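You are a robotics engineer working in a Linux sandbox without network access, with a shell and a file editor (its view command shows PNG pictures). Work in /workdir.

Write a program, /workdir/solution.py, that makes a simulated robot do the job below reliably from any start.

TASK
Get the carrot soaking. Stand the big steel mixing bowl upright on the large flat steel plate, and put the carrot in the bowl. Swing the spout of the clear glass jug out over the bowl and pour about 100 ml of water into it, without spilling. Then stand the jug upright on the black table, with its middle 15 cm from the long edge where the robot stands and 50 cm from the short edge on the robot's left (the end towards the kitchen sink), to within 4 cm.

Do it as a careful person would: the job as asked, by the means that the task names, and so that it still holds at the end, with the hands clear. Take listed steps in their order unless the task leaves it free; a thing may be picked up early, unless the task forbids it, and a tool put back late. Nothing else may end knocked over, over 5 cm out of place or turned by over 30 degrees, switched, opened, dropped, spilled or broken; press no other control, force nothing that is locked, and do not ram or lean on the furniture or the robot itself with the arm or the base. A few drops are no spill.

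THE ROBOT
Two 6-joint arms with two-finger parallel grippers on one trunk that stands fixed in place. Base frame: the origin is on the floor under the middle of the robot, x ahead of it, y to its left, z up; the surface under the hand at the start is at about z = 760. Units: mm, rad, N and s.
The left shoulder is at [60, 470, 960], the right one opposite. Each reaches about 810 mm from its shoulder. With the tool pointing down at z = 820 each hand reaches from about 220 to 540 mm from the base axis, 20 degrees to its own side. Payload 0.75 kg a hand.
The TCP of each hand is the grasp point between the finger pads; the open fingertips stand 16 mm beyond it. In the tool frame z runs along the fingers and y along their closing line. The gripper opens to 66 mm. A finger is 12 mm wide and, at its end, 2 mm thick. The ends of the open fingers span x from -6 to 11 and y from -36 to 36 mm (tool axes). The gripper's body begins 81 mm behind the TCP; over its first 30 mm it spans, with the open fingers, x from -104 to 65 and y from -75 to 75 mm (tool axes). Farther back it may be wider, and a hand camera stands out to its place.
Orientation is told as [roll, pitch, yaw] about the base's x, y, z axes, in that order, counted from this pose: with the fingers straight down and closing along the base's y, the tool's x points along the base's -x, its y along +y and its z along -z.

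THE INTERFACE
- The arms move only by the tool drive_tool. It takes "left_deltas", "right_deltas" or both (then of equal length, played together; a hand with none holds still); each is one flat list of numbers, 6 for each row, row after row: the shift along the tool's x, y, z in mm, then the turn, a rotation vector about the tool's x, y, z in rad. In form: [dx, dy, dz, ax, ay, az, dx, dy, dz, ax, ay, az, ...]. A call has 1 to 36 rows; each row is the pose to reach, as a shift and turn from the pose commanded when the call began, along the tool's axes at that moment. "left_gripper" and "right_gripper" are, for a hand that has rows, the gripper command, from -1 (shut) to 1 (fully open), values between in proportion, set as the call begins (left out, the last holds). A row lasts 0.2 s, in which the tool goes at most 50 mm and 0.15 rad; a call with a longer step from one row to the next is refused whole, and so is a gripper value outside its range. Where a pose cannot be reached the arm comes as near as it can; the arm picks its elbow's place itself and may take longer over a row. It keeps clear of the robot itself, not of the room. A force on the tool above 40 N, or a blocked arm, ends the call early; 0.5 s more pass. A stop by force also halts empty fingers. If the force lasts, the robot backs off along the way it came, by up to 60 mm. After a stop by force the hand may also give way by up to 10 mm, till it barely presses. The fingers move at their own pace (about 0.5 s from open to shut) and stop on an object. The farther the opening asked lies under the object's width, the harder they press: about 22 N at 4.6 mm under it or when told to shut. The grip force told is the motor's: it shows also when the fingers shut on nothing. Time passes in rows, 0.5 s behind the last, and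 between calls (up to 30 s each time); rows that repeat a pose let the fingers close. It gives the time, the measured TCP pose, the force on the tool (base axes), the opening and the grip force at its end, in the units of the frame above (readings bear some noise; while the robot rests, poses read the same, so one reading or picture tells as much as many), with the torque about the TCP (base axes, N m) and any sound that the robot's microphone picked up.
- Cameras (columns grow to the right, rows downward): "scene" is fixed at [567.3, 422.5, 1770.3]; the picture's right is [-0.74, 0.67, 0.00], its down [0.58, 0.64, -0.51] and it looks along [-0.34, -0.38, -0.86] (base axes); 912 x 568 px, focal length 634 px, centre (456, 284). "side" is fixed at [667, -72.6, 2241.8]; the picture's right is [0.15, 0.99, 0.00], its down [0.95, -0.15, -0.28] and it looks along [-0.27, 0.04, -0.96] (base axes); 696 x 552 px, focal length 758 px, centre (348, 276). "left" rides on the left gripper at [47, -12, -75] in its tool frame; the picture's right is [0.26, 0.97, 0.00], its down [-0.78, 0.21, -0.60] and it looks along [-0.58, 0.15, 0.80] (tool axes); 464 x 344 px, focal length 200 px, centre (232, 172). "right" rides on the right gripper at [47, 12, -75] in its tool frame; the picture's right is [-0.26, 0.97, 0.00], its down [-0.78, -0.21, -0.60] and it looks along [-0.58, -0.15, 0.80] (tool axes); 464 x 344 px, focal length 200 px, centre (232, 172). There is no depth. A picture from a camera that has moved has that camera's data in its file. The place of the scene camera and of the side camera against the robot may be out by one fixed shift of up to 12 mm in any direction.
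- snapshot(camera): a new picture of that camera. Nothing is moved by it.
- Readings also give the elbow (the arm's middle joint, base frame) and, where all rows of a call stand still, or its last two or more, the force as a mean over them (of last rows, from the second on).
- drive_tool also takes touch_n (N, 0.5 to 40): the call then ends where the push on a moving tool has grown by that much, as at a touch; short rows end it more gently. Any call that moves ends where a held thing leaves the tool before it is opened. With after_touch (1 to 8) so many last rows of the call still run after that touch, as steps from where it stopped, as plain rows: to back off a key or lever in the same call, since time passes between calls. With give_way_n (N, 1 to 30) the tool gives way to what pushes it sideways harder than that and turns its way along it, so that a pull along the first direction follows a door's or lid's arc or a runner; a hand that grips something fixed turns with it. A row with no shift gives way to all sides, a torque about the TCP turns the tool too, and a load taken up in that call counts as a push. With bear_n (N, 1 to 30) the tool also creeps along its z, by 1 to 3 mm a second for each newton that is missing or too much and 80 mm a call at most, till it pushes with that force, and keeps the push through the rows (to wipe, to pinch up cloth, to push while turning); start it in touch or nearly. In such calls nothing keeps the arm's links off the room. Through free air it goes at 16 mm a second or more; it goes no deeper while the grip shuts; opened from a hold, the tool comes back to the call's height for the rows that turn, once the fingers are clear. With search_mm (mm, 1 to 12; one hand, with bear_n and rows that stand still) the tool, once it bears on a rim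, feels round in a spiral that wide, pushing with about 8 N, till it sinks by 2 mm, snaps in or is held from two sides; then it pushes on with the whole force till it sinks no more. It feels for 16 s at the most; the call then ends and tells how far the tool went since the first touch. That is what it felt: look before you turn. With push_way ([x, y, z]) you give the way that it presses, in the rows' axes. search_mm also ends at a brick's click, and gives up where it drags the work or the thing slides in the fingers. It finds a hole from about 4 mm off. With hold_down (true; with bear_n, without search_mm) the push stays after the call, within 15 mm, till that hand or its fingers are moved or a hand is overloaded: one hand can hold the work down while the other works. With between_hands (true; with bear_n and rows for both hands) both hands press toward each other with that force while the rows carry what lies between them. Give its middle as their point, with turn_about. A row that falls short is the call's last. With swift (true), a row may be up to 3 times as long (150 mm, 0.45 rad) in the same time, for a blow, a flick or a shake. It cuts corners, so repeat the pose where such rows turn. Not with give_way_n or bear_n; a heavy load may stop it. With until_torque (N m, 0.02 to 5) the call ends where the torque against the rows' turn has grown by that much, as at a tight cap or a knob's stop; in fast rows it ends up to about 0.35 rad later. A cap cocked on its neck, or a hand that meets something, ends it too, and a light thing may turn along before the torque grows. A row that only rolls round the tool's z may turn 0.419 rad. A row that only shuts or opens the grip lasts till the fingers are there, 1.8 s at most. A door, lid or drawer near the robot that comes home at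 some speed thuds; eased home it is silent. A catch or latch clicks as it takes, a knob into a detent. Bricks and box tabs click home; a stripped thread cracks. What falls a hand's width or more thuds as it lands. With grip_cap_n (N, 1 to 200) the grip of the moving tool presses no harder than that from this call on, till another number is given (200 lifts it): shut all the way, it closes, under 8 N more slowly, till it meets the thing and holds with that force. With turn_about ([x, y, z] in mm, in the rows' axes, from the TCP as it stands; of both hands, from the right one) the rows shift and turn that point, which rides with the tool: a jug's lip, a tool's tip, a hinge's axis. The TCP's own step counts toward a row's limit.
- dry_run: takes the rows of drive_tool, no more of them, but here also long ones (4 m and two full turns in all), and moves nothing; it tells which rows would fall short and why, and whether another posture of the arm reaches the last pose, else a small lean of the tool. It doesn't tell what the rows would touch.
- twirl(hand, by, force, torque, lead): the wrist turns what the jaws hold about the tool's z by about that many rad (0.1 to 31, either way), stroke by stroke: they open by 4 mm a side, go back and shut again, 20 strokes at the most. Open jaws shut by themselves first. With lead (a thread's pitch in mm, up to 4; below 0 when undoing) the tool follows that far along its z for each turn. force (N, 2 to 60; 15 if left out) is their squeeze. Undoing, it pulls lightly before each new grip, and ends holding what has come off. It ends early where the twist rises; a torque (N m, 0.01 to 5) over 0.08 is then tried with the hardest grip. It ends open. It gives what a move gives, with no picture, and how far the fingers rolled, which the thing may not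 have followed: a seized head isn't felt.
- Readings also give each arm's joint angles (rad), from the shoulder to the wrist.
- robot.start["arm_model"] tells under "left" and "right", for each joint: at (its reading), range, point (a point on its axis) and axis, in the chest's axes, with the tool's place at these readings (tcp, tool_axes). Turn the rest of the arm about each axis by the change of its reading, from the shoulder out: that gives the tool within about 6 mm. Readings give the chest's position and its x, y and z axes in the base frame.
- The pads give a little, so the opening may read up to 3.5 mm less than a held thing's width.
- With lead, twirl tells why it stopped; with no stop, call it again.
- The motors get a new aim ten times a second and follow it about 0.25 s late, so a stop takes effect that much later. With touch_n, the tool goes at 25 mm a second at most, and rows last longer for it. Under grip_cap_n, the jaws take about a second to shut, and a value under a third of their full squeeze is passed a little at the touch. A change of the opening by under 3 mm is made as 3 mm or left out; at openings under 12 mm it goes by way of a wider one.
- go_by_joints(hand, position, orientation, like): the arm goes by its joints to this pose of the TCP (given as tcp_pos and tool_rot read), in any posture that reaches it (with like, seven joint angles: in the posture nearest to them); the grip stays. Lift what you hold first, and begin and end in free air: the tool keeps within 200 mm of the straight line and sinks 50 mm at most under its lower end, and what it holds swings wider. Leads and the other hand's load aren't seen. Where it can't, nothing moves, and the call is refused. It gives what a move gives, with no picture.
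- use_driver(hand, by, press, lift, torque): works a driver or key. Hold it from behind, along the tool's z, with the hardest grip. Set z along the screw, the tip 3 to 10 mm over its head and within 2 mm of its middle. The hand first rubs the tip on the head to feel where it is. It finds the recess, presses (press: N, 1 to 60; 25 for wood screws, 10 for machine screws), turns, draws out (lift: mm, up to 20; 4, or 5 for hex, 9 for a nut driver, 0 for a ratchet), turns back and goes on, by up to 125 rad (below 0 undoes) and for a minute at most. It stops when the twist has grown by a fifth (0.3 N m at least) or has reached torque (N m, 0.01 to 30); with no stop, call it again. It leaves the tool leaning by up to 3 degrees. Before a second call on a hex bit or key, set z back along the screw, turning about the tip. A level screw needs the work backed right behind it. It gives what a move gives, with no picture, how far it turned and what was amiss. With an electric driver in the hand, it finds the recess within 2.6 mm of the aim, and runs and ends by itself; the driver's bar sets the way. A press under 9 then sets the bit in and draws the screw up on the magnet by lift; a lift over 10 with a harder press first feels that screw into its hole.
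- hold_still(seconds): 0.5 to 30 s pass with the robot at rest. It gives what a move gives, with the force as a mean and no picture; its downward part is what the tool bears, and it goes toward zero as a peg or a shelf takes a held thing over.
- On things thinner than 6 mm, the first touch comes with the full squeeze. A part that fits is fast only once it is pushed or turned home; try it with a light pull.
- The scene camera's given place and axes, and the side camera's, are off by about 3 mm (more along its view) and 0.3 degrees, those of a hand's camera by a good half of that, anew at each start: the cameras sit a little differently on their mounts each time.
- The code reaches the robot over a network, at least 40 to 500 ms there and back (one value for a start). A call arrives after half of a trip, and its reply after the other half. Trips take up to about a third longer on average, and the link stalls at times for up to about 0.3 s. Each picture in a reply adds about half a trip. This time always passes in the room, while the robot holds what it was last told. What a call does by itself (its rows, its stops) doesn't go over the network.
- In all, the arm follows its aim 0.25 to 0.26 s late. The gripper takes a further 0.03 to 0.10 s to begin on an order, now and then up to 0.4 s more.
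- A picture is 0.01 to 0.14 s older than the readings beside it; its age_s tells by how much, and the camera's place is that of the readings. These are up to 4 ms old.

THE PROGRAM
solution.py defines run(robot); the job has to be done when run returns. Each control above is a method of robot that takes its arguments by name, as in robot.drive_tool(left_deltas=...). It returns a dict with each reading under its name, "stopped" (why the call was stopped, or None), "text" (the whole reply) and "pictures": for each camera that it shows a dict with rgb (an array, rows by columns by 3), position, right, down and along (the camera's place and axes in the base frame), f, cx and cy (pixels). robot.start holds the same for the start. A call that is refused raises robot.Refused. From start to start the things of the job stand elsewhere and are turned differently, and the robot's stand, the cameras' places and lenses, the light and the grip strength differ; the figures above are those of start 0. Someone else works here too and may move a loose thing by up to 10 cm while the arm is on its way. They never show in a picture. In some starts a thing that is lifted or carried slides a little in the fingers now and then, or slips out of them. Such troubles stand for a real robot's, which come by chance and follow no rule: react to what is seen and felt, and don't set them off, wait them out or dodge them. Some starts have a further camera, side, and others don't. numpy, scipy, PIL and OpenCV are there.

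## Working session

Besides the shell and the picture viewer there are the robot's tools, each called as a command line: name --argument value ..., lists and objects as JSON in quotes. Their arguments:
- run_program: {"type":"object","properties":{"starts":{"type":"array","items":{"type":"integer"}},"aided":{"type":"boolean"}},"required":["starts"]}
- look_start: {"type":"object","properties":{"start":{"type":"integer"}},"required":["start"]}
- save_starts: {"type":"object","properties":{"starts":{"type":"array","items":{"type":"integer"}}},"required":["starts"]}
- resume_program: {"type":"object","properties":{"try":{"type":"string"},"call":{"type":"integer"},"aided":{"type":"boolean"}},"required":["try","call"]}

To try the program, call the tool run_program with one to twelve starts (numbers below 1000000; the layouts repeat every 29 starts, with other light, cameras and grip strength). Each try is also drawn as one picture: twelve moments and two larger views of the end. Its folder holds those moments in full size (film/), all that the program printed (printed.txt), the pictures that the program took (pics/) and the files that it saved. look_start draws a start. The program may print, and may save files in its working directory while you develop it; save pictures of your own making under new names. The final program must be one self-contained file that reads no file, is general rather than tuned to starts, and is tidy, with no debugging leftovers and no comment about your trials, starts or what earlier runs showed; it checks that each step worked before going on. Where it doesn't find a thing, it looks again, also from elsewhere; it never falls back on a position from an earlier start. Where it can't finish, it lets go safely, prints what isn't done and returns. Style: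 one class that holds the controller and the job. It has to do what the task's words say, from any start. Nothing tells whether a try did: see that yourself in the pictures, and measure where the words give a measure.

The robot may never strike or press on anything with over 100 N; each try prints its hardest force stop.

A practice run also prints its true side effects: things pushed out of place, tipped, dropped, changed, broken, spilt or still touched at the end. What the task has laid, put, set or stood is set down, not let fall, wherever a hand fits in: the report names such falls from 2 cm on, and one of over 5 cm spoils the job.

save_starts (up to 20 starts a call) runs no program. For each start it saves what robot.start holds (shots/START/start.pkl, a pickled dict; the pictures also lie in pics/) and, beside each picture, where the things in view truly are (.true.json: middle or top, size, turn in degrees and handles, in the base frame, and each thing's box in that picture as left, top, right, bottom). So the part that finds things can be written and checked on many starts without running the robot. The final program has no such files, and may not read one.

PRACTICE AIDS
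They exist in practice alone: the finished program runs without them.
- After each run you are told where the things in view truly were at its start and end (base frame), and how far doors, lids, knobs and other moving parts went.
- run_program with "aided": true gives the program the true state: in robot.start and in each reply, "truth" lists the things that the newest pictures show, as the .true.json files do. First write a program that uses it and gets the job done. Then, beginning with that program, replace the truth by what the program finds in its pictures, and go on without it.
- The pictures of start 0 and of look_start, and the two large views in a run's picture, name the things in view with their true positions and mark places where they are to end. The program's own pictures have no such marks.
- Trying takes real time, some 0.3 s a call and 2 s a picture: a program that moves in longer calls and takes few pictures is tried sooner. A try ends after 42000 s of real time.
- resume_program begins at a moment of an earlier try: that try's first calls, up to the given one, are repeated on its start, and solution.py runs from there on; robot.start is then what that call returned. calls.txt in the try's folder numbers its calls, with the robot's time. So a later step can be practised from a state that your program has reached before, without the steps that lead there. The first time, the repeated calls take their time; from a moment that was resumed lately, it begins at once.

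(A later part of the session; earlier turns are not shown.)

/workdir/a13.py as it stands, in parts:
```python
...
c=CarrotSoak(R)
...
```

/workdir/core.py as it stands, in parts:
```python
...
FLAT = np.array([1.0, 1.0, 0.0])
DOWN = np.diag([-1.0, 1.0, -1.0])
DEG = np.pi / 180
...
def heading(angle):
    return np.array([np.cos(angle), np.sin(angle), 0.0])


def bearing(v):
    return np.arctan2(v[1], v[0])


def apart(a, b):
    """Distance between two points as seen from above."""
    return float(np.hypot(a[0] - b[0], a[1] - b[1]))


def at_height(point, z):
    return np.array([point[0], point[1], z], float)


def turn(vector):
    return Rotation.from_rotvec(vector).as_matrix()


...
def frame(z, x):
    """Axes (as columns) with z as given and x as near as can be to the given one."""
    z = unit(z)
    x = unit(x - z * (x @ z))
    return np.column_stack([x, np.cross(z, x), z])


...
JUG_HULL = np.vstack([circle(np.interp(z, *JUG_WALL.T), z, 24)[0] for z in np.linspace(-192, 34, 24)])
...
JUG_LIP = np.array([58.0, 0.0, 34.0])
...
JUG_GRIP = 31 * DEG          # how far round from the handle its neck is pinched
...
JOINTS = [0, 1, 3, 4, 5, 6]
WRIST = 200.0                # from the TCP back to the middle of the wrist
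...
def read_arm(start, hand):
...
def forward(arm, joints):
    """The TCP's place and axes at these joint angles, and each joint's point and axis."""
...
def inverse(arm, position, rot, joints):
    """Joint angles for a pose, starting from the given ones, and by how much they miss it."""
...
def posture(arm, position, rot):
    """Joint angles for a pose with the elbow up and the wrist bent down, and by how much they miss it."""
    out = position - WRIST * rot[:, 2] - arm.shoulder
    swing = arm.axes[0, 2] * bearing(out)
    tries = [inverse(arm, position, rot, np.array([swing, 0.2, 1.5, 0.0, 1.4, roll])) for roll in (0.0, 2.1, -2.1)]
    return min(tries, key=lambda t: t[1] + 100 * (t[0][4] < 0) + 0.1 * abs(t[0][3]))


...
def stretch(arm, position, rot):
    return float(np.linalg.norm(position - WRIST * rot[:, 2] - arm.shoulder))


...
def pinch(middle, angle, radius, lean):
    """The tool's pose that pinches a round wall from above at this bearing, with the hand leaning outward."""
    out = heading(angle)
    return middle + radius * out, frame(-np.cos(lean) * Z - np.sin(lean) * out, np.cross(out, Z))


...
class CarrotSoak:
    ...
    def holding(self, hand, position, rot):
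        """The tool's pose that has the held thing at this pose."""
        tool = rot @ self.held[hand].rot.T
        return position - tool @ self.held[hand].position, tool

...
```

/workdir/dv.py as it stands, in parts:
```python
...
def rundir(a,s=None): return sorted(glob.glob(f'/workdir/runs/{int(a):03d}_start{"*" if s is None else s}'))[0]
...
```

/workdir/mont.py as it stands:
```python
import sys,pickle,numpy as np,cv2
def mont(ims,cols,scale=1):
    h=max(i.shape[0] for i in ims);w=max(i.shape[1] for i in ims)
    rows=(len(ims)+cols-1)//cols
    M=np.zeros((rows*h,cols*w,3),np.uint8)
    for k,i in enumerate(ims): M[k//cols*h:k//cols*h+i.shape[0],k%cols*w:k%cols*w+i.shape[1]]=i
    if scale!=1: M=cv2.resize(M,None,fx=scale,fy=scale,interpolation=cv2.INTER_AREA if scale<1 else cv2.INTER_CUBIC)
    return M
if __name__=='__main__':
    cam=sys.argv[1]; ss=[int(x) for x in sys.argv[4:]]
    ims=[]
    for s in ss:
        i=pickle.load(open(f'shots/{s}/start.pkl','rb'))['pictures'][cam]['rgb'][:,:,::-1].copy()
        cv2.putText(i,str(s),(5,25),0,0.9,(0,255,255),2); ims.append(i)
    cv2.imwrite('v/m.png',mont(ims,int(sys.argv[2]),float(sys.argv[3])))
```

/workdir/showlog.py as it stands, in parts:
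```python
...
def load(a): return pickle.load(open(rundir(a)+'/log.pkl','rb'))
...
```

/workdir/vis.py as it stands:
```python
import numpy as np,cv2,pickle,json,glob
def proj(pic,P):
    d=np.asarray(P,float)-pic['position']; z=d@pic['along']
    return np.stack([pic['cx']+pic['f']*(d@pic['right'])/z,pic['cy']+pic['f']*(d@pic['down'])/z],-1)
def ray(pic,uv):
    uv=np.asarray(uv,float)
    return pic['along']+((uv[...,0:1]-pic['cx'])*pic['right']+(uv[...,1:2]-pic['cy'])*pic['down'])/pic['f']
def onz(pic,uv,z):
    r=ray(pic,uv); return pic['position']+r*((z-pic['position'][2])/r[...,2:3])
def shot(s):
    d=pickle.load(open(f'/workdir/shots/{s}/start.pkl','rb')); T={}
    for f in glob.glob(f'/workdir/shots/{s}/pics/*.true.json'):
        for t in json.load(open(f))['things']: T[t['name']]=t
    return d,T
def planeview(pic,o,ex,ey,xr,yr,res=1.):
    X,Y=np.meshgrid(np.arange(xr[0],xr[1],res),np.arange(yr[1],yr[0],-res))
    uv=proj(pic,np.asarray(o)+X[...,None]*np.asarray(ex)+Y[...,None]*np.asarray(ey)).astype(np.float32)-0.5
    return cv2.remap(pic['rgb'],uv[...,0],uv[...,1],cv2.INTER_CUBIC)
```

View /workdir/v/m.png

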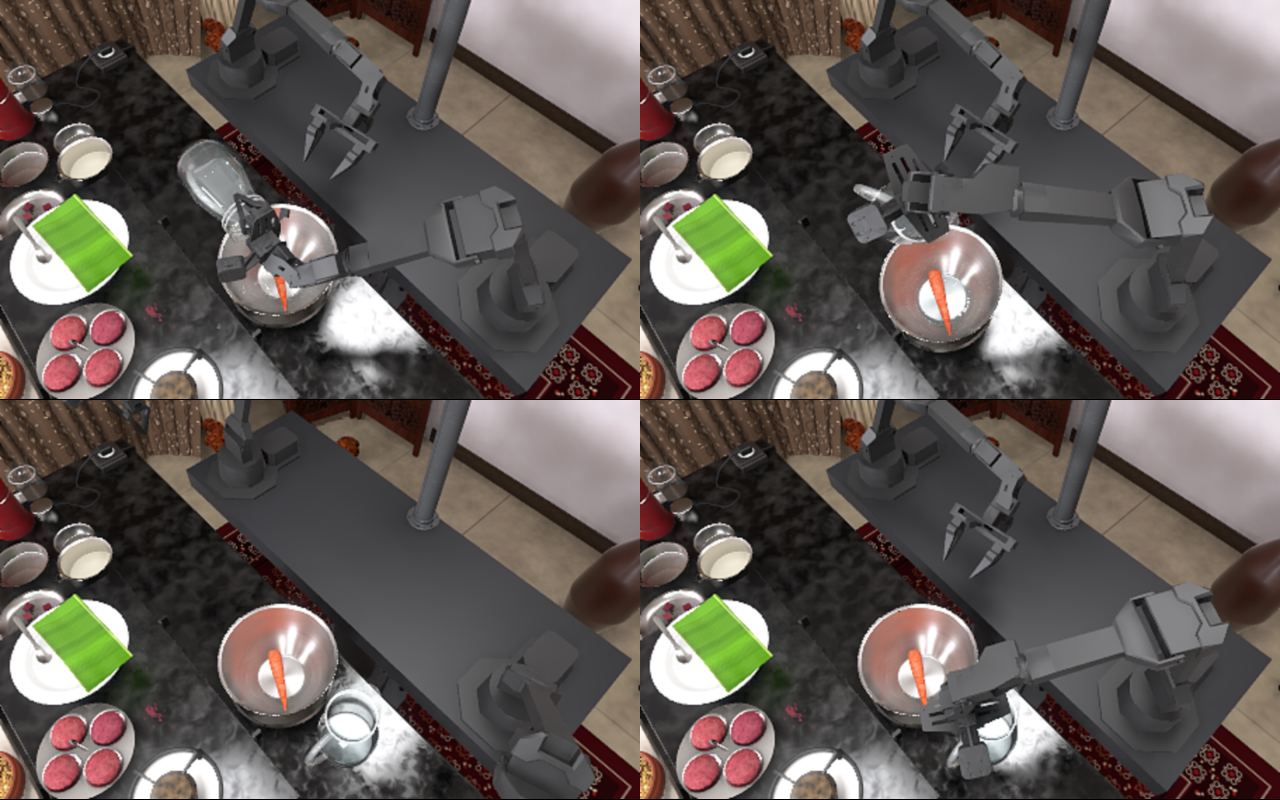

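```bash
cd /workdir; cat > a14.py <<'E'
from dv import *
import sys
np.set_printoptions(suppress=True,precision=3,linewidth=220)
M=pickle.load(open(rundir(int(sys.argv[1]))+'/mem.pkl','rb'))
h='left'
arm=read_arm({'arm_model':M['arm_model'],'chest position':[0,0,960]},h)
def rp(r): return np.array(r[h+'_tcp_pos'],float),Rotation.from_euler('xyz',r[h+'_tool_rot']).as_matrix()@DOWN
cmd=None
for n,name,k,r in M['calls']:
    if name!='drive_tool' : continue
    q=np.array(r[h+'_joint angles'])[JOINTS]; q=inverse(arm,*rp(r),q)[0]
    if cmd is not None and h+'_deltas' in k:
        d=np.array(k[h+'_deltas'][-6:]); cmd=(cmd[0]+cmd[1]@d[:3],cmd[1]@turn(d[3:]))
    if r['stopped']: cmd=rp(r)
    if cmd is None: continue
    qc=inverse(arm,*cmd,q)[0]
    p,R,P,A=forward(arm,q)
    F=np.array(r[h+'_force']); T=np.array(r[h+'_wrist_torque'])
    tau=-(np.cross(A,(p-P)/1000)@F+A@T)
    print(n,'S' if r['stopped'] else ' ','q',np.round(q/DEG),'e',qc-q,'tau',np.round(tau,1),'kp',np.round(tau/(qc-q))[:3],'rh %.0f'%apart(p,arm.shoulder),p[2].round())
E
python a14.py 19
```

```text
1 S q [44. 26. 83. 76. 46. -8.] e [0. 0. 0. 0. 0. 0.] tau [-0.2 -1.2 -0.6  0.6  0.1  0.1] kp [-inf -inf -inf] rh 604 1023.0
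2   q [45. 26. 76. 62. 49.  9.] e [ 0.007 -0.054 -0.017  0.004  0.002 -0.008] tau [  0.6 -11.6  -7.6   2.7   0.   -0.1] kp [ 95. 212. 446.] rh 608 1041.0
3 S q [45. 26. 74. 57. 52. 13.] e [0. 0. 0. 0. 0. 0.] tau [ 0.5  0.8  1.8 -0.3  0.8  0. ] kp [inf inf inf] rh 602 1039.0
4   q [44. 25. 72. 47. 57. 22.] e [-0.003 -0.102 -0.025  0.007  0.01   0.003] tau [  2.8 -14.8  -3.8   2.    4.   -0.1] kp [-819.  144.  149.] rh 585 1047.0
5 S q [44. 25. 71. 46. 58. 23.] e [0. 0. 0. 0. 0. 0.] tau [ 0.1 -0.5  0.1  0.   0.1 -0. ] kp [ inf -inf  inf] rh 583 1048.0
6 S q [44. 24. 69. 38. 65. 29.] e [0. 0. 0. 0. 0. 0.] tau [-0.  -1.2 -1.   0.3 -0.4 -0. ] kp [-inf -inf -inf] rh 563 1049.0
7   q [42. 17. 67. 34. 72. 33.] e [ 0.004 -0.046 -0.028  0.004  0.007  0.003] tau [ 1.9 -7.3 -1.9  1.4  1.8 -0. ] kp [498. 159.  66.] rh 532 1106.0
8   q [42. 14. 66. 32. 76. 34.] e [ 0.006 -0.05  -0.026 -0.008  0.005  0.009] tau [ 0.6 -9.2 -5.2  1.7  0.2 -0.1] kp [106. 185. 205.] rh 513 1134.0
9   q [42. 12. 66. 28. 80. 35.] e [ 0.004 -0.042 -0.03  -0.008  0.013  0.005] tau [ 0.7 -8.  -3.6  1.2  1.2 -0. ] kp [161. 188. 117.] rh 495 1139.0
10   q [41. 11. 66. 25. 84. 36.] e [ 0.004 -0.041 -0.029 -0.005  0.011  0.003] tau [ 0.2 -9.3 -6.3  1.6 -0.5  0. ] kp [ 58. 227. 214.] rh 477 1139.0
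11   q [40. 10. 66. 22. 88. 36.] e [ 0.006 -0.045 -0.008 -0.007  0.008  0.004] tau [ 0.8 -4.8  0.8  0.3  3.6  0. ] kp [ 120.  107. -107.] rh 461 1138.0
12   q [39.  8. 68. 20. 90. 35.] e [ 0.008 -0.033 -0.023 -0.012  0.021  0.007] tau [ 1.2 -3.   4.  -0.1  5.4 -0. ] kp [ 162.   90. -173.] rh 441 1138.0
13   q [39.  7. 68. 17. 94. 35.] e [ 0.009 -0.035 -0.019 -0.016  0.022  0.01 ] tau [ 1.2 -3.2  4.   0.   5.5  0. ] kp [ 139.   92. -207.] rh 426 1137.0
14   q [38.  5. 71. 13. 96. 34.] e [ 0.006 -0.033 -0.012 -0.013  0.017 -0.001] tau [ 1.2 -2.7  4.2  0.   5.3  0. ] kp [ 189.   81. -366.] rh 407 1129.0
15   q [37.  4. 75. 10. 96. 33.] e [ 0.008 -0.032 -0.01  -0.018  0.018 -0.002] tau [ 0.7 -2.8  3.9 -0.2  5.1 -0. ] kp [  92.   88. -371.] rh 391 1118.0
16   q [36.  2. 78.  7. 98. 31.] e [ 0.011 -0.026 -0.019 -0.024  0.023  0.004] tau [ 0.5 -2.7  3.7 -0.2  4.9 -0. ] kp [  44.  103. -194.] rh 373 1115.0
17   q [36. -0. 86.  4. 94. 30.] e [ 0.006 -0.022 -0.013 -0.02   0.012 -0.001] tau [ 0.2 -1.7  4.  -0.2  3.7 -0. ] kp [  33.   78. -320.] rh 358 1084.0
18   q [38.  3. 75. 10. 97. 33.] e [ 0.011  0.014 -0.032 -0.009  0.016  0.004] tau [-0.2 -4.8 -9.   0.8 -3.8  0.1] kp [ -19. -353.  278.] rh 388 1121.0
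19   q [39.  8. 68. 16. 94. 35.] e [ 0.012  0.008 -0.029 -0.011  0.006  0.008] tau [-1.1 -5.3 -9.1  1.  -4.9  0. ] kp [ -86. -688.  311.] rh 427 1134.0
20   q [40. 10. 67. 21. 88. 36.] e [ 0.009  0.014 -0.04  -0.001  0.01   0.006] tau [-1.2 -5.5 -9.6  1.5 -5.8  0.1] kp [-140. -405.  242.] rh 459 1137.0
21   q [41. 13. 65. 28. 81. 35.] e [ 0.01   0.002 -0.024  0.002 -0.003  0.004] tau [ -2.1  -6.3 -10.1   1.8  -6.2   0. ] kp [ -206. -3047.   428.] rh 496 1136.0
22   q [43. 15. 67. 34. 72. 32.] e [ 0.006  0.002 -0.011  0.006  0.001  0.008] tau [ 0.2 -0.5  0.   0.4 -0.1  0. ] kp [  36. -262.   -0.] rh 529 1129.0
23   q [44. 18. 68. 41. 64. 28.] e [ 0.006 -0.002 -0.008  0.013 -0.012  0.002] tau [-0.4 -2.7 -3.9  1.4 -2.5  0.1] kp [ -74. 1313.  494.] rh 560 1119.0
24   q [45. 22. 73. 54. 52. 16.] e [ 0.005 -0.    -0.002  0.018 -0.008 -0.006] tau [ 0.9 -1.3 -0.4  0.8 -0.   0.1] kp [ 195. 3618.  249.] rh 593 1091.0
25   q [44. 24. 80. 71. 47. -2.] e [-0.    -0.007  0.003  0.016 -0.003  0.007] tau [-0.  -1.1 -0.5  0.8  0.   0.1] kp [  96.  157. -175.] rh 604 1063.0/workdir/a14.py:20: RuntimeWarning: divide by zero encountered in divide
  print(n,'S' if r['stopped'] else ' ','q',np.round(q/DEG),'e',qc-q,'tau',np.round(tau,1),'kp',np.round(tau/(qc-q))[:3],'rh %.0f'%apart(p,arm.shoulder),p[2].round())
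```

```bash
cd /workdir; cat tbl.py; python - <<'E'
from dv import *
import os
for s in range(29):
    T={}
    for f in glob.glob(f'shots/{s}/pics/*.true.json'):
        for t in json.load(open(f)): T[t['name']]=t
    p=np.array(T['large steel plate']['centre']); j=T['glass jug']; jc=np.array(j['centre'])+26.4*heading(j['yaw']*DEG)
    b=np.array(T['steel mixing bowl']['centre']); c=T.get('carrot',{}).get('centre')
    print(s,'plate',p[:2],'dL %.0f dR %.0f'%(apart(p,[60,470]),apart(p,[60,-470])),'brg %.0f'%(bearing(np.array([60,470,0])-p)/DEG),'jug',jc[:2],'dL %.0f'%apart(jc,[60,470]),'yaw',j['yaw'],'bowl',b[:2],'dR %.0f'%apart(b,[60,-470]),'carrot',c and c[:2],'goal',np.array(T['black glass table']['top'][:2])+[20,470])
E
```

```text
import json,pickle,glob,numpy as np
for s in range(40):
    d=pickle.load(open(f'shots/{s}/start.pkl','rb'))
    T={}
    for f in glob.glob(f'shots/{s}/pics/*.true.json'):
        for t in json.load(open(f))['things']: T[t['name']]=t
    def g(n):
        t=T.get(n)
        if not t: return n+' none'
        return f"{[int(x) for x in t.get('centre',t.get('top'))]} {[int(x) for x in t.get('size',[])]} y{int(t.get('yaw',0))}"
    print(s,'B',g('steel mixing bowl'),'P',g('large steel plate'),'C',g('carrot'),'J',g('glass jug'),'T',g('black glass table'), T.get('small burner knob',{}).get('centre'), list(d['pictures']))
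print()
for s in range(40):
    d=pickle.load(open(f'shots/{s}/start.pkl','rb'))
    p=d['pictures']
    print(s,d['left_tcp_pos'],d['right_tcp_pos'],d['chest position'],p['scene']['position'],p['scene']['f'],p['scene']['along'],p['scene']['rgb'].shape,p['side']['position'] if 'side' in p else None,p['left']['f'],p['left']['rgb'].shape)Traceback (most recent call last):
  File "<stdin>", line 6, in <module>
TypeError: string indices must be integers, not 'str'
```

```bash
cd /workdir; cat > lay.py <<'E'
from dv import *
def truth(s):
    T={}
    for f in glob.glob(f'/workdir/shots/{s}/pics/*.true.json'):
        for t in json.load(open(f))['things']: T[t['name']]=t
    return T
def layout(s):
    T=truth(s); j=T['glass jug']
    return Record(plate=np.array(T['large steel plate']['centre']),jug=np.array(j['centre'])+26.4*heading(j['yaw']*DEG),yaw=j['yaw'],bowl=np.array(T['steel mixing bowl']['centre']),
      carrot=T.get('carrot',{}).get('centre'),goal=np.array(T['black glass table']['top'])+[20,470,0])
if __name__=='__main__':
  for s in range(29):
    l=layout(s); p=l.plate
    print(s,'plate',p[:2],'dL %.0f dR %.0f'%(apart(p,[60,470]),apart(p,[60,-470])),'brg %.0f'%(bearing(np.array([60,470,0])-p)/DEG),'jug',l.jug[:2],'dL %.0f'%apart(l.jug,[60,470]),'yaw',l.yaw,'bowl',l.bowl[:2],'dR %.0f'%apart(l.bowl,[60,-470]),'carrot',l.carrot and l.carrot[:2],'goal',l.goal[:2])
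E
python lay.py
```

```text
0 plate [370.  70.] dL 506 dR 623 brg 128 jug [359.6 285. ] dL 352 yaw -180.0 bowl [ 360. -200.] dR 404 carrot [352.0, -434.0] goal [370. 370.]
1 plate [331.  76.] dL 478 dR 610 brg 125 jug [270.6 310.5] dL 264 yaw 179.0 bowl [ 360. -200.] dR 404 carrot [334.0, -441.0] goal [370. 370.]
2 plate [370.  20.] dL 546 dR 580 brg 125 jug [316.4 222.6] dL 356 yaw -3.0 bowl [ 360. -250.] dR 372 carrot [378.0, -468.0] goal [370. 320.]
3 plate [420.  70.] dL 538 dR 649 brg 132 jug [409.6 285. ] dL 396 yaw -180.0 bowl [ 410. -200.] dR 442 carrot [441.0, -410.0] goal [420. 370.]
4 plate [390.  79.] dL 512 dR 641 brg 130 jug [307.  312.1] dL 293 yaw -79.0 bowl [ 360. -223.] dR 389 carrot [280.0, -470.0] goal [370. 370.]
5 plate [337.  77.] dL 481 dR 613 brg 125 jug [359.6 285. ] dL 352 yaw -180.0 bowl [ 360. -200.] dR 404 carrot [263.0, -440.0] goal [370. 370.]
6 plate [363. 176.] dL 422 dR 714 brg 136 jug [316.1 401.7] dL 265 yaw 8.0 bowl [ 323. -169.] dR 400 carrot [338.0, -375.0] goal [370. 470.]
7 plate [331. 180.] dL 397 dR 704 brg 133 jug [359.6 385. ] dL 311 yaw -180.0 bowl [ 358. -111.] dR 467 carrot [291.0, -393.0] goal [370. 470.]
8 plate [370.  70.] dL 506 dR 623 brg 128 jug [359.6 285. ] dL 352 yaw -180.0 bowl [ 360. -200.] dR 404 carrot [323.0, -427.0] goal [370. 370.]
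9 plate [370.  70.] dL 506 dR 623 brg 128 jug [359.6 285. ] dL 352 yaw -180.0 bowl [ 360. -200.] dR 404 carrot [332.0, -466.0] goal [370. 370.]
10 plate [370.  70.] dL 506 dR 623 brg 128 jug [359.6 285. ] dL 352 yaw -180.0 bowl [ 360. -200.] dR 404 carrot [365.0, -512.0] goal [370. 370.]
11 plate [354.  76.] dL 492 dR 620 brg 127 jug [359.6 285. ] dL 352 yaw -180.0 bowl [ 360. -200.] dR 404 carrot [295.0, -403.0] goal [370. 370.]
12 plate [370.  70.] dL 506 dR 623 brg 128 jug [359.6 285. ] dL 352 yaw -180.0 bowl [ 357. -208.] dR 396 carrot [282.0, -433.0] goal [370. 370.]
13 plate [370. 170.] dL 431 dR 711 brg 136 jug [359.6 385. ] dL 311 yaw -180.0 bowl [ 352. -129.] dR 449 carrot [415.0, -381.0] goal [370. 470.]
14 plate [370.  70.] dL 506 dR 623 brg 128 jug [359.6 285. ] dL 352 yaw -180.0 bowl [ 360. -233.] dR 382 carrot [311.0, -478.0] goal [370. 370.]
15 plate [370.  70.] dL 506 dR 623 brg 128 jug [359.6 285. ] dL 352 yaw -180.0 bowl [ 360. -200.] dR 404 carrot [328.0, -442.0] goal [370. 370.]
16 plate [370. 120.] dL 468 dR 666 brg 132 jug [359.6 335. ] dL 329 yaw -180.0 bowl [ 360. -150.] dR 439 carrot [352.0, -364.0] goal [370. 420.]
17 plate [370. 120.] dL 468 dR 666 brg 132 jug [350.1 330.9] dL 322 yaw -81.0 bowl [ 360. -150.] dR 439 carrot [371.0, -408.0] goal [370. 420.]
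18 plate [393.  24.] dL 557 dR 596 brg 127 jug [359.6 235. ] dL 381 yaw -180.0 bowl [ 362. -259.] dR 368 carrot [304.0, -465.0] goal [370. 320.]
19 plate [374.  25.] dL 545 dR 586 brg 125 jug [359.6 235. ] dL 381 yaw -180.0 bowl [ 317. -272.] dR 324 carrot [366.0, -491.0] goal [370. 320.]
20 plate [413.  84.] dL 523 dR 657 brg 132 jug [359.6 285. ] dL 352 yaw -180.0 bowl [ 348. -209.] dR 389 carrot [293.0, -449.0] goal [370. 370.]
21 plate [370.  70.] dL 506 dR 623 brg 128 jug [359.6 285. ] dL 352 yaw -180.0 bowl [ 347. -229.] dR 375 carrot [379.0, -455.0] goal [370. 370.]
22 plate [370.  70.] dL 506 dR 623 brg 128 jug [359.6 285. ] dL 352 yaw -180.0 bowl [ 360. -200.] dR 404 carrot [354.0, -472.0] goal [370. 370.]
23 plate [370.  70.] dL 506 dR 623 brg 128 jug [359.6 285. ] dL 352 yaw -180.0 bowl [ 360. -200.] dR 404 carrot [294.0, -426.0] goal [370. 370.]
24 plate [399.  35.] dL 551 dR 608 brg 128 jug [318.8 255.7] dL 336 yaw -86.0 bowl [ 320. -269.] dR 329 carrot [341.0, -497.0] goal [370. 320.]
25 plate [370. 120.] dL 468 dR 666 brg 132 jug [310.2 357.8] dL 274 yaw -83.0 bowl [ 330. -173.] dR 401 carrot [390.0, -432.0] goal [370. 420.]
26 plate [370. 120.] dL 468 dR 666 brg 132 jug [329.4 348.9] dL 295 yaw 2.0 bowl [ 339. -152.] dR 423 carrot [285.0, -337.0] goal [370. 420.]
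27 plate [420.  70.] dL 538 dR 649 brg 132 jug [336.  356.9] dL 298 yaw 101.0 bowl [ 410. -200.] dR 442 carrot [378.0, -489.0] goal [420. 370.]
28 plate [355.   1.] dL 554 dR 556 brg 122 jug [288.2 293.7] dL 288 yaw -96.0 bowl [ 346. -279.] dR 344 carrot [306.0, -539.0] goal [370. 320.]
```

```bash
cd /workdir; cat > a15.py <<'E'
from dv import *
from lay import layout
np.set_printoptions(suppress=True,precision=1,linewidth=220)
d=pickle.load(open('shots/0/start.pkl','rb')); arm=read_arm(d,'left')
g=pinch(np.zeros(3)-10*Z,0-JUG_GRIP,44.5,4*DEG); rot=g[1].T@frame(Z,-X)
held=Record(position=np.array([5.9,42.4,-10.8]),side=1,name='jug',rot=frame(np.array([2.2,-1.1,-57.2]),rot[:,0]))
def moment(q,m=0.7):
    p,R,P,A=forward(arm,q); S,E,W=P[1],P[2],p-WRIST*R[:,2]
    com=p+R@(held.position+held.rot@np.array([-5,0,-125.]))
    parts=[(0.79,S+0.75*(E-S)),(0.32,E+0.35*(W-E)),(0.41,E+0.84*(W-E)),(0.115,W+47*R[:,2]),(0.65,W+110*R[:,2]),(m,com)]
    return [abs(sum(np.cross(x-P[j],-Z)@A[j]*k for k,x in parts[i:]))*9.81e-3 for i,j in((0,1),(1,2))]
if __name__=='__main__':
    p,R,P,A=forward(arm,arm.at); print(P,A,p,sep='\n')
    M=pickle.load(open(rundir(19)+'/mem.pkl','rb'))
    for n,name,k,r in M['calls'][:11]:
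        q=np.array(r['left_joint angles'])[JOINTS]; print(n,q/DEG,np.array(moment(q)))
    c=CarrotSoak.__new__(CarrotSoak); c.arms={'left':arm}; c.held={'left':held}
    for s in (0,18,28,7):
        bowl=at_height(layout(s).plate,885); print('start',s)
        for phi in (0,-20,-37,-55,-70,-90,37,70):
          for lip in (-25,20):
            way=heading(bearing(arm.shoulder-bowl)+phi*DEG); level=frame(Z,way)@turn((JUG_GRIP-5*DEG)*Z); out=[]
            for t in (62,75,90,100):
                r=turn(np.cross(Z,way)*t*DEG)@level; pos=bowl+lip*way-r@JUG_LIP
                hull=pos+JUG_HULL@r.T; beyond=np.maximum(np.linalg.norm((hull-bowl)*FLAT,axis=1)-150,0)
                pos=pos+Z*(np.maximum(bowl[2]+39-1.5*beyond,895)-hull[:,2]).max()
                P_=c.holding('left',pos,r); q,miss=posture(arm,*P_)
                out.append('G%.1f st%d q2 %d q5 %d%s'%(moment(q)[0],stretch(arm,*P_),q[1]/DEG,q[4]/DEG,'!' if miss>1 else ''))
            print(phi,lip,' | '.join(out))
E
python a15.py
```

```text
[[  59.9  469.9  911.8]
 [  59.9  469.9  959.9]
 [ 136.8  333.1 1222.4]
 [ 232.2  163.2 1267.6]
 [ 279.9   78.3 1290.2]
 [ 279.1   79.4 1185.5]]
[[ 0.   0.  -1. ]
 [ 0.9  0.5  0. ]
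 [ 0.9  0.5  0. ]
 [-0.5  0.8 -0.2]
 [ 0.9  0.5 -0. ]
 [ 0.  -0.   1. ]]
[ 278.5   80.4 1090.5]
1 [44.  26.5 83.1 76.3 46.5 -7.5] [12.1  7. ]
2 [45.2 26.4 75.9 61.6 48.7  8.4] [12.2  7.1]
3 [44.7 26.3 74.4 56.6 51.5 12.9] [12.1  7. ]
4 [44.3 24.7 71.9 46.9 57.1 22.2] [11.8  6.9]
5 [44.3 24.7 71.5 46.1 57.9 23.1] [11.8  6.9]
6 [43.7 23.7 69.1 38.3 65.3 29.2] [11.4  6.6]
7 [42.3 17.3 67.3 33.7 71.8 32.8] [10.6  6.6]
8 [42.  14.1 65.8 31.6 76.1 33.8] [10.1  6.6]
9 [41.6 12.4 65.7 27.8 80.  35.5] [9.8 6.4]
10 [40.8 11.4 65.6 24.8 84.4 35.8] [9.5 6.3]
11 [40.1 10.4 65.9 22.2 88.2 35.8] [9.2 6.1]
start 0
0 -25 G12.0 st479 q2 17 q5 14 | G11.6 st426 q2 16 q5 15 | G11.3 st382 q2 19 q5 43 | G11.1 st365 q2 21 q5 59
0 20 G10.7 st446 q2 8 q5 14 | G10.4 st389 q2 7 q5 16 | G10.2 st338 q2 12 q5 47 | G10.1 st320 q2 15 q5 63
-20 -25 G12.2 st495 q2 21 q5 31 | G11.8 st447 q2 19 q5 31 | G11.5 st407 q2 22 q5 50 | G11.3 st392 q2 24 q5 64
-20 20 G11.0 st467 q2 12 q5 33 | G10.7 st415 q2 12 q5 34 | G10.5 st370 q2 17 q5 54 | G10.3 st355 q2 19 q5 68
-37 -25 G12.2 st514 q2 25 q5 48 | G11.9 st473 q2 24 q5 48 | G11.6 st440 q2 27 q5 61 | G11.5 st429 q2 29 q5 72
-37 20 G11.2 st494 q2 18 q5 51 | G10.9 st450 q2 18 q5 52 | G10.8 st414 q2 23 q5 66 | G10.6 st403 q2 26 q5 77
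-55 -25 G12.2 st537 q2 30 q5 65 | G11.9 st505 q2 30 q5 66 | G11.7 st481 q2 34 q5 75 | G11.7 st474 q2 36 q5 83
-55 20 G11.5 st527 q2 25 q5 70 | G11.3 st493 q2 26 q5 71 | G11.2 st468 q2 31 q5 80 | G11.1 st462 q2 34 q5 88
-70 -25 G12.1 st555 q2 35 q5 80 | G11.9 st532 q2 36 q5 81 | G11.9 st516 q2 40 q5 88 | G11.8 st512 q2 42 q5 94
-70 20 G11.7 st555 q2 33 q5 85 | G11.6 st531 q2 34 q5 86 | G11.6 st514 q2 39 q5 92 | G11.6 st512 q2 42 q5 98
-90 -25 G12.0 st578 q2 42 q5 99 | G11.9 st566 q2 44 q5 100 | G12.0 st560 q2 50 q5 105 | G12.1 st561 q2 53 q5 109
-90 20 G12.0 st592 q2 45 q5 106 | G12.0 st579 q2 47 q5 106 | G12.1 st572 q2 53 q5 109 | G12.2 st574 q2 56 q5 113
37 -25 G11.3 st471 q2 16 q5 35 | G10.9 st426 q2 16 q5 38 | G10.7 st389 q2 20 q5 56 | G10.6 st376 q2 22 q5 69
37 20 G10.2 st448 q2 8 q5 39 | G9.9 st400 q2 9 q5 42 | G9.8 st359 q2 15 q5 61 | G9.7 st346 q2 18 q5 74
70 -25 G10.6 st492 q2 20 q5 70! | G10.4 st465 q2 22 q5 73 | G10.4 st447 q2 28 q5 84 | G10.4 st442 q2 31 q5 92
70 20 G10.1 st492 q2 18 q5 76! | G10.0 st464 q2 21 q5 79 | G10.0 st445 q2 28 q5 88 | G10.1 st442 q2 31 q5 96
start 18
0 -25 G13.3 st525 q2 27 q5 19 | G12.9 st475 q2 24 q5 10 | G12.5 st432 q2 26 q5 37 | G12.3 st415 q2 27 q5 53
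0 20 G12.1 st491 q2 17 q5 17 | G11.7 st436 q2 15 q5 12 | G11.4 st388 q2 19 q5 42 | G11.3 st370 q2 21 q5 58
-20 -25 G13.5 st542 q2 31 q5 34 | G13.1 st495 q2 28 q5 29 | G12.7 st456 q2 30 q5 45 | G12.5 st442 q2 31 q5 58
-20 20 G12.4 st512 q2 22 q5 35 | G12.0 st462 q2 20 q5 32 | G11.7 st419 q2 24 q5 50 | G11.5 st404 q2 26 q5 63
-37 -25 G13.6 st561 q2 36 q5 51 | G13.2 st521 q2 33 q5 47 | G12.9 st489 q2 35 q5 57 | G12.7 st477 q2 37 q5 67
-37 20 G12.6 st539 q2 28 q5 53 | G12.2 st496 q2 27 q5 51 | G12.0 st462 q2 30 q5 62 | G11.9 st450 q2 32 q5 72
-55 -25 G13.6 st583 q2 44 q5 70 | G13.2 st553 q2 41 q5 66 | G13.0 st529 q2 43 q5 73 | G12.9 st522 q2 44 q5 79
-55 20 G12.9 st572 q2 38 q5 73 | G12.6 st540 q2 36 q5 70 | G12.4 st515 q2 40 q5 77 | G12.3 st509 q2 42 q5 84
-70 -25 G13.6 st602 q2 54 q5 87 | G13.3 st580 q2 49 q5 82 | G13.1 st564 q2 51 q5 86 | G13.1 st561 q2 53 q5 91
-70 20 G13.2 st601 q2 51 q5 91 | G12.9 st578 q2 47 q5 87 | G12.8 st562 q2 50 q5 91 | G12.8 st559 q2 52 q5 95
-90 -25 G13.0 st626 q2 65 q5 108! | G12.9 st614 q2 58 q5 102! | G13.0 st609 q2 69 q5 104! | G12.8 st609 q2 69 q5 103!
-90 20 G12.7 st638 q2 63 q5 112! | G12.7 st626 q2 58 q5 107! | G12.8 st620 q2 69 q5 108! | G12.6 st622 q2 69 q5 107!
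37 -25 G12.6 st517 q2 25 q5 38 | G12.2 st474 q2 24 q5 37 | G12.0 st438 q2 27 q5 53 | G11.8 st425 q2 29 q5 65
37 20 G11.6 st493 q2 18 q5 40 | G11.2 st447 q2 17 q5 41 | G11.0 st408 q2 22 q5 57 | G10.9 st395 q2 25 q5 70
70 -25 G11.9 st538 q2 30 q5 72 | G11.7 st513 q2 32 q5 73 | G11.6 st495 q2 36 q5 82 | G11.6 st491 q2 39 q5 89
70 20 G11.4 st537 q2 28 q5 77 | G11.3 st511 q2 30 q5 78 | G11.3 st492 q2 35 q5 86 | G11.3 st489 q2 38 q5 93
start 28
0 -25 G13.2 st523 q2 27 q5 19 | G12.8 st472 q2 24 q5 10 | G12.5 st429 q2 25 q5 38 | G12.3 st412 q2 27 q5 53
0 20 G12.0 st489 q2 17 q5 17 | G11.6 st434 q2 15 q5 13 | G11.4 st385 q2 19 q5 42 | G11.2 st368 q2 21 q5 59
-20 -25 G13.4 st539 q2 31 q5 34 | G13.0 st493 q2 28 q5 29 | G12.7 st454 q2 29 q5 46 | G12.5 st439 q2 31 q5 58
-20 20 G12.3 st510 q2 22 q5 35 | G11.9 st459 q2 20 q5 32 | G11.6 st416 q2 23 q5 50 | G11.5 st401 q2 25 q5 64
-37 -25 G13.5 st558 q2 36 q5 51 | G13.1 st519 q2 33 q5 47 | G12.8 st486 q2 35 q5 58 | G12.6 st475 q2 36 q5 67
-37 20 G12.5 st537 q2 28 q5 53 | G12.2 st494 q2 26 q5 51 | G11.9 st459 q2 30 q5 62 | G11.8 st448 q2 32 q5 72
-55 -25 G13.5 st581 q2 43 q5 69 | G13.2 st550 q2 40 q5 66 | G12.9 st527 q2 42 q5 73 | G12.8 st519 q2 44 q5 80
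-55 20 G12.8 st570 q2 37 q5 73 | G12.5 st538 q2 36 q5 70 | G12.4 st513 q2 39 q5 77 | G12.3 st506 q2 41 q5 84
-70 -25 G13.5 st600 q2 52 q5 86 | G13.2 st577 q2 48 q5 82 | G13.1 st562 q2 50 q5 86 | G13.0 st558 q2 52 q5 91
-70 20 G13.1 st599 q2 49 q5 91 | G12.8 st575 q2 46 q5 87 | G12.7 st559 q2 49 q5 91 | G12.7 st556 q2 52 q5 95
-90 -25 G13.0 st623 q2 65 q5 108! | G13.1 st612 q2 69 q5 105! | G13.2 st606 q2 69 q5 104! | G13.1 st607 q2 69 q5 105!
-90 20 G12.7 st636 q2 63 q5 112! | G12.7 st624 q2 58 q5 107! | G12.7 st618 q2 69 q5 108! | G12.6 st619 q2 69 q5 106!
37 -25 G12.5 st515 q2 25 q5 37 | G12.2 st471 q2 24 q5 37 | G11.9 st436 q2 27 q5 53 | G11.7 st423 q2 28 q5 65
37 20 G11.5 st491 q2 17 q5 40 | G11.2 st444 q2 17 q5 41 | G11.0 st405 q2 22 q5 58 | G10.8 st392 q2 24 q5 70
70 -25 G11.8 st536 q2 30 q5 72 | G11.6 st510 q2 31 q5 73 | G11.6 st493 q2 36 q5 82 | G11.5 st488 q2 38 q5 89
70 20 G11.4 st535 q2 27 q5 77 | G11.2 st508 q2 29 q5 78 | G11.2 st490 q2 35 q5 86 | G11.2 st486 q2 38 q5 93
start 7
0 -25 G9.1 st382 q2 -1 q5 9 | G8.8 st325 q2 -1 q5 21 | G8.6 st276 q2 3 q5 52 | G8.5 st257 q2 7 q5 69
0 20 G7.8 st354 q2 -11 q5 12 | G7.5 st291 q2 -11 q5 20 | G7.4 st233 q2 -3 q5 54 | G7.4 st213 q2 1 q5 72
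-20 -25 G9.3 st398 q2 1 q5 29 | G8.9 st346 q2 2 q5 36 | G8.8 st303 q2 7 q5 59 | G8.7 st287 q2 11 q5 74
-20 20 G8.1 st375 q2 -6 q5 34 | G7.7 st318 q2 -5 q5 40 | G7.7 st269 q2 2 q5 63 | G7.6 st253 q2 6 q5 78
-37 -25 G9.3 st416 q2 5 q5 46 | G9.0 st372 q2 6 q5 52 | G8.9 st337 q2 12 q5 69 | G8.8 st325 q2 15 q5 81
-37 20 G8.3 st401 q2 0 q5 52 | G8.0 st353 q2 1 q5 57 | G8.0 st315 q2 9 q5 74 | G7.9 st304 q2 13 q5 86
-55 -25 G9.3 st438 q2 9 q5 63 | G9.1 st403 q2 12 q5 68 | G9.0 st378 q2 18 q5 81 | G9.0 st371 q2 21 q5 90
-55 20 G8.5 st432 q2 5 q5 69 | G8.4 st396 q2 8 q5 74 | G8.4 st369 q2 16 q5 86 | G8.4 st363 q2 20 q5 95
-70 -25 G9.2 st456 q2 13 q5 76 | G9.1 st430 q2 16 q5 81 | G9.1 st412 q2 23 q5 91 | G9.2 st409 q2 26 q5 99
-70 20 G8.7 st460 q2 11 q5 83 | G8.7 st433 q2 15 q5 87 | G8.8 st415 q2 23 q5 96 | G8.9 st413 q2 27 q5 104
-90 -25 G9.0 st478 q2 17 q5 93 | G9.1 st462 q2 22 q5 97 | G9.3 st455 q2 29 q5 106 | G9.4 st456 q2 33 q5 113
-90 20 G9.0 st494 q2 18 q5 100 | G9.1 st478 q2 23 q5 103 | G9.4 st470 q2 32 q5 111 | G9.6 st472 q2 36 q5 117
37 -25 G8.4 st374 q2 -3 q5 33 | G8.1 st324 q2 -1 q5 42 | G7.9 st283 q2 4 q5 63 | G7.9 st269 q2 8 q5 78
37 20 G7.2 st357 q2 -10 q5 39 | G6.9 st302 q2 -8 q5 46 | G6.9 st256 q2 0 q5 68 | G6.9 st243 q2 5 q5 82
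70 -25 G7.6 st395 q2 0 q5 68 | G7.5 st364 q2 5 q5 75 | G7.6 st343 q2 13 q5 88 | G7.6 st339 q2 17 q5 97
70 20 G7.1 st399 q2 -1 q5 76 | G7.0 st368 q2 3 q5 82 | G7.2 st346 q2 13 q5 93 | G7.4 st343 q2 18 q5 102
```

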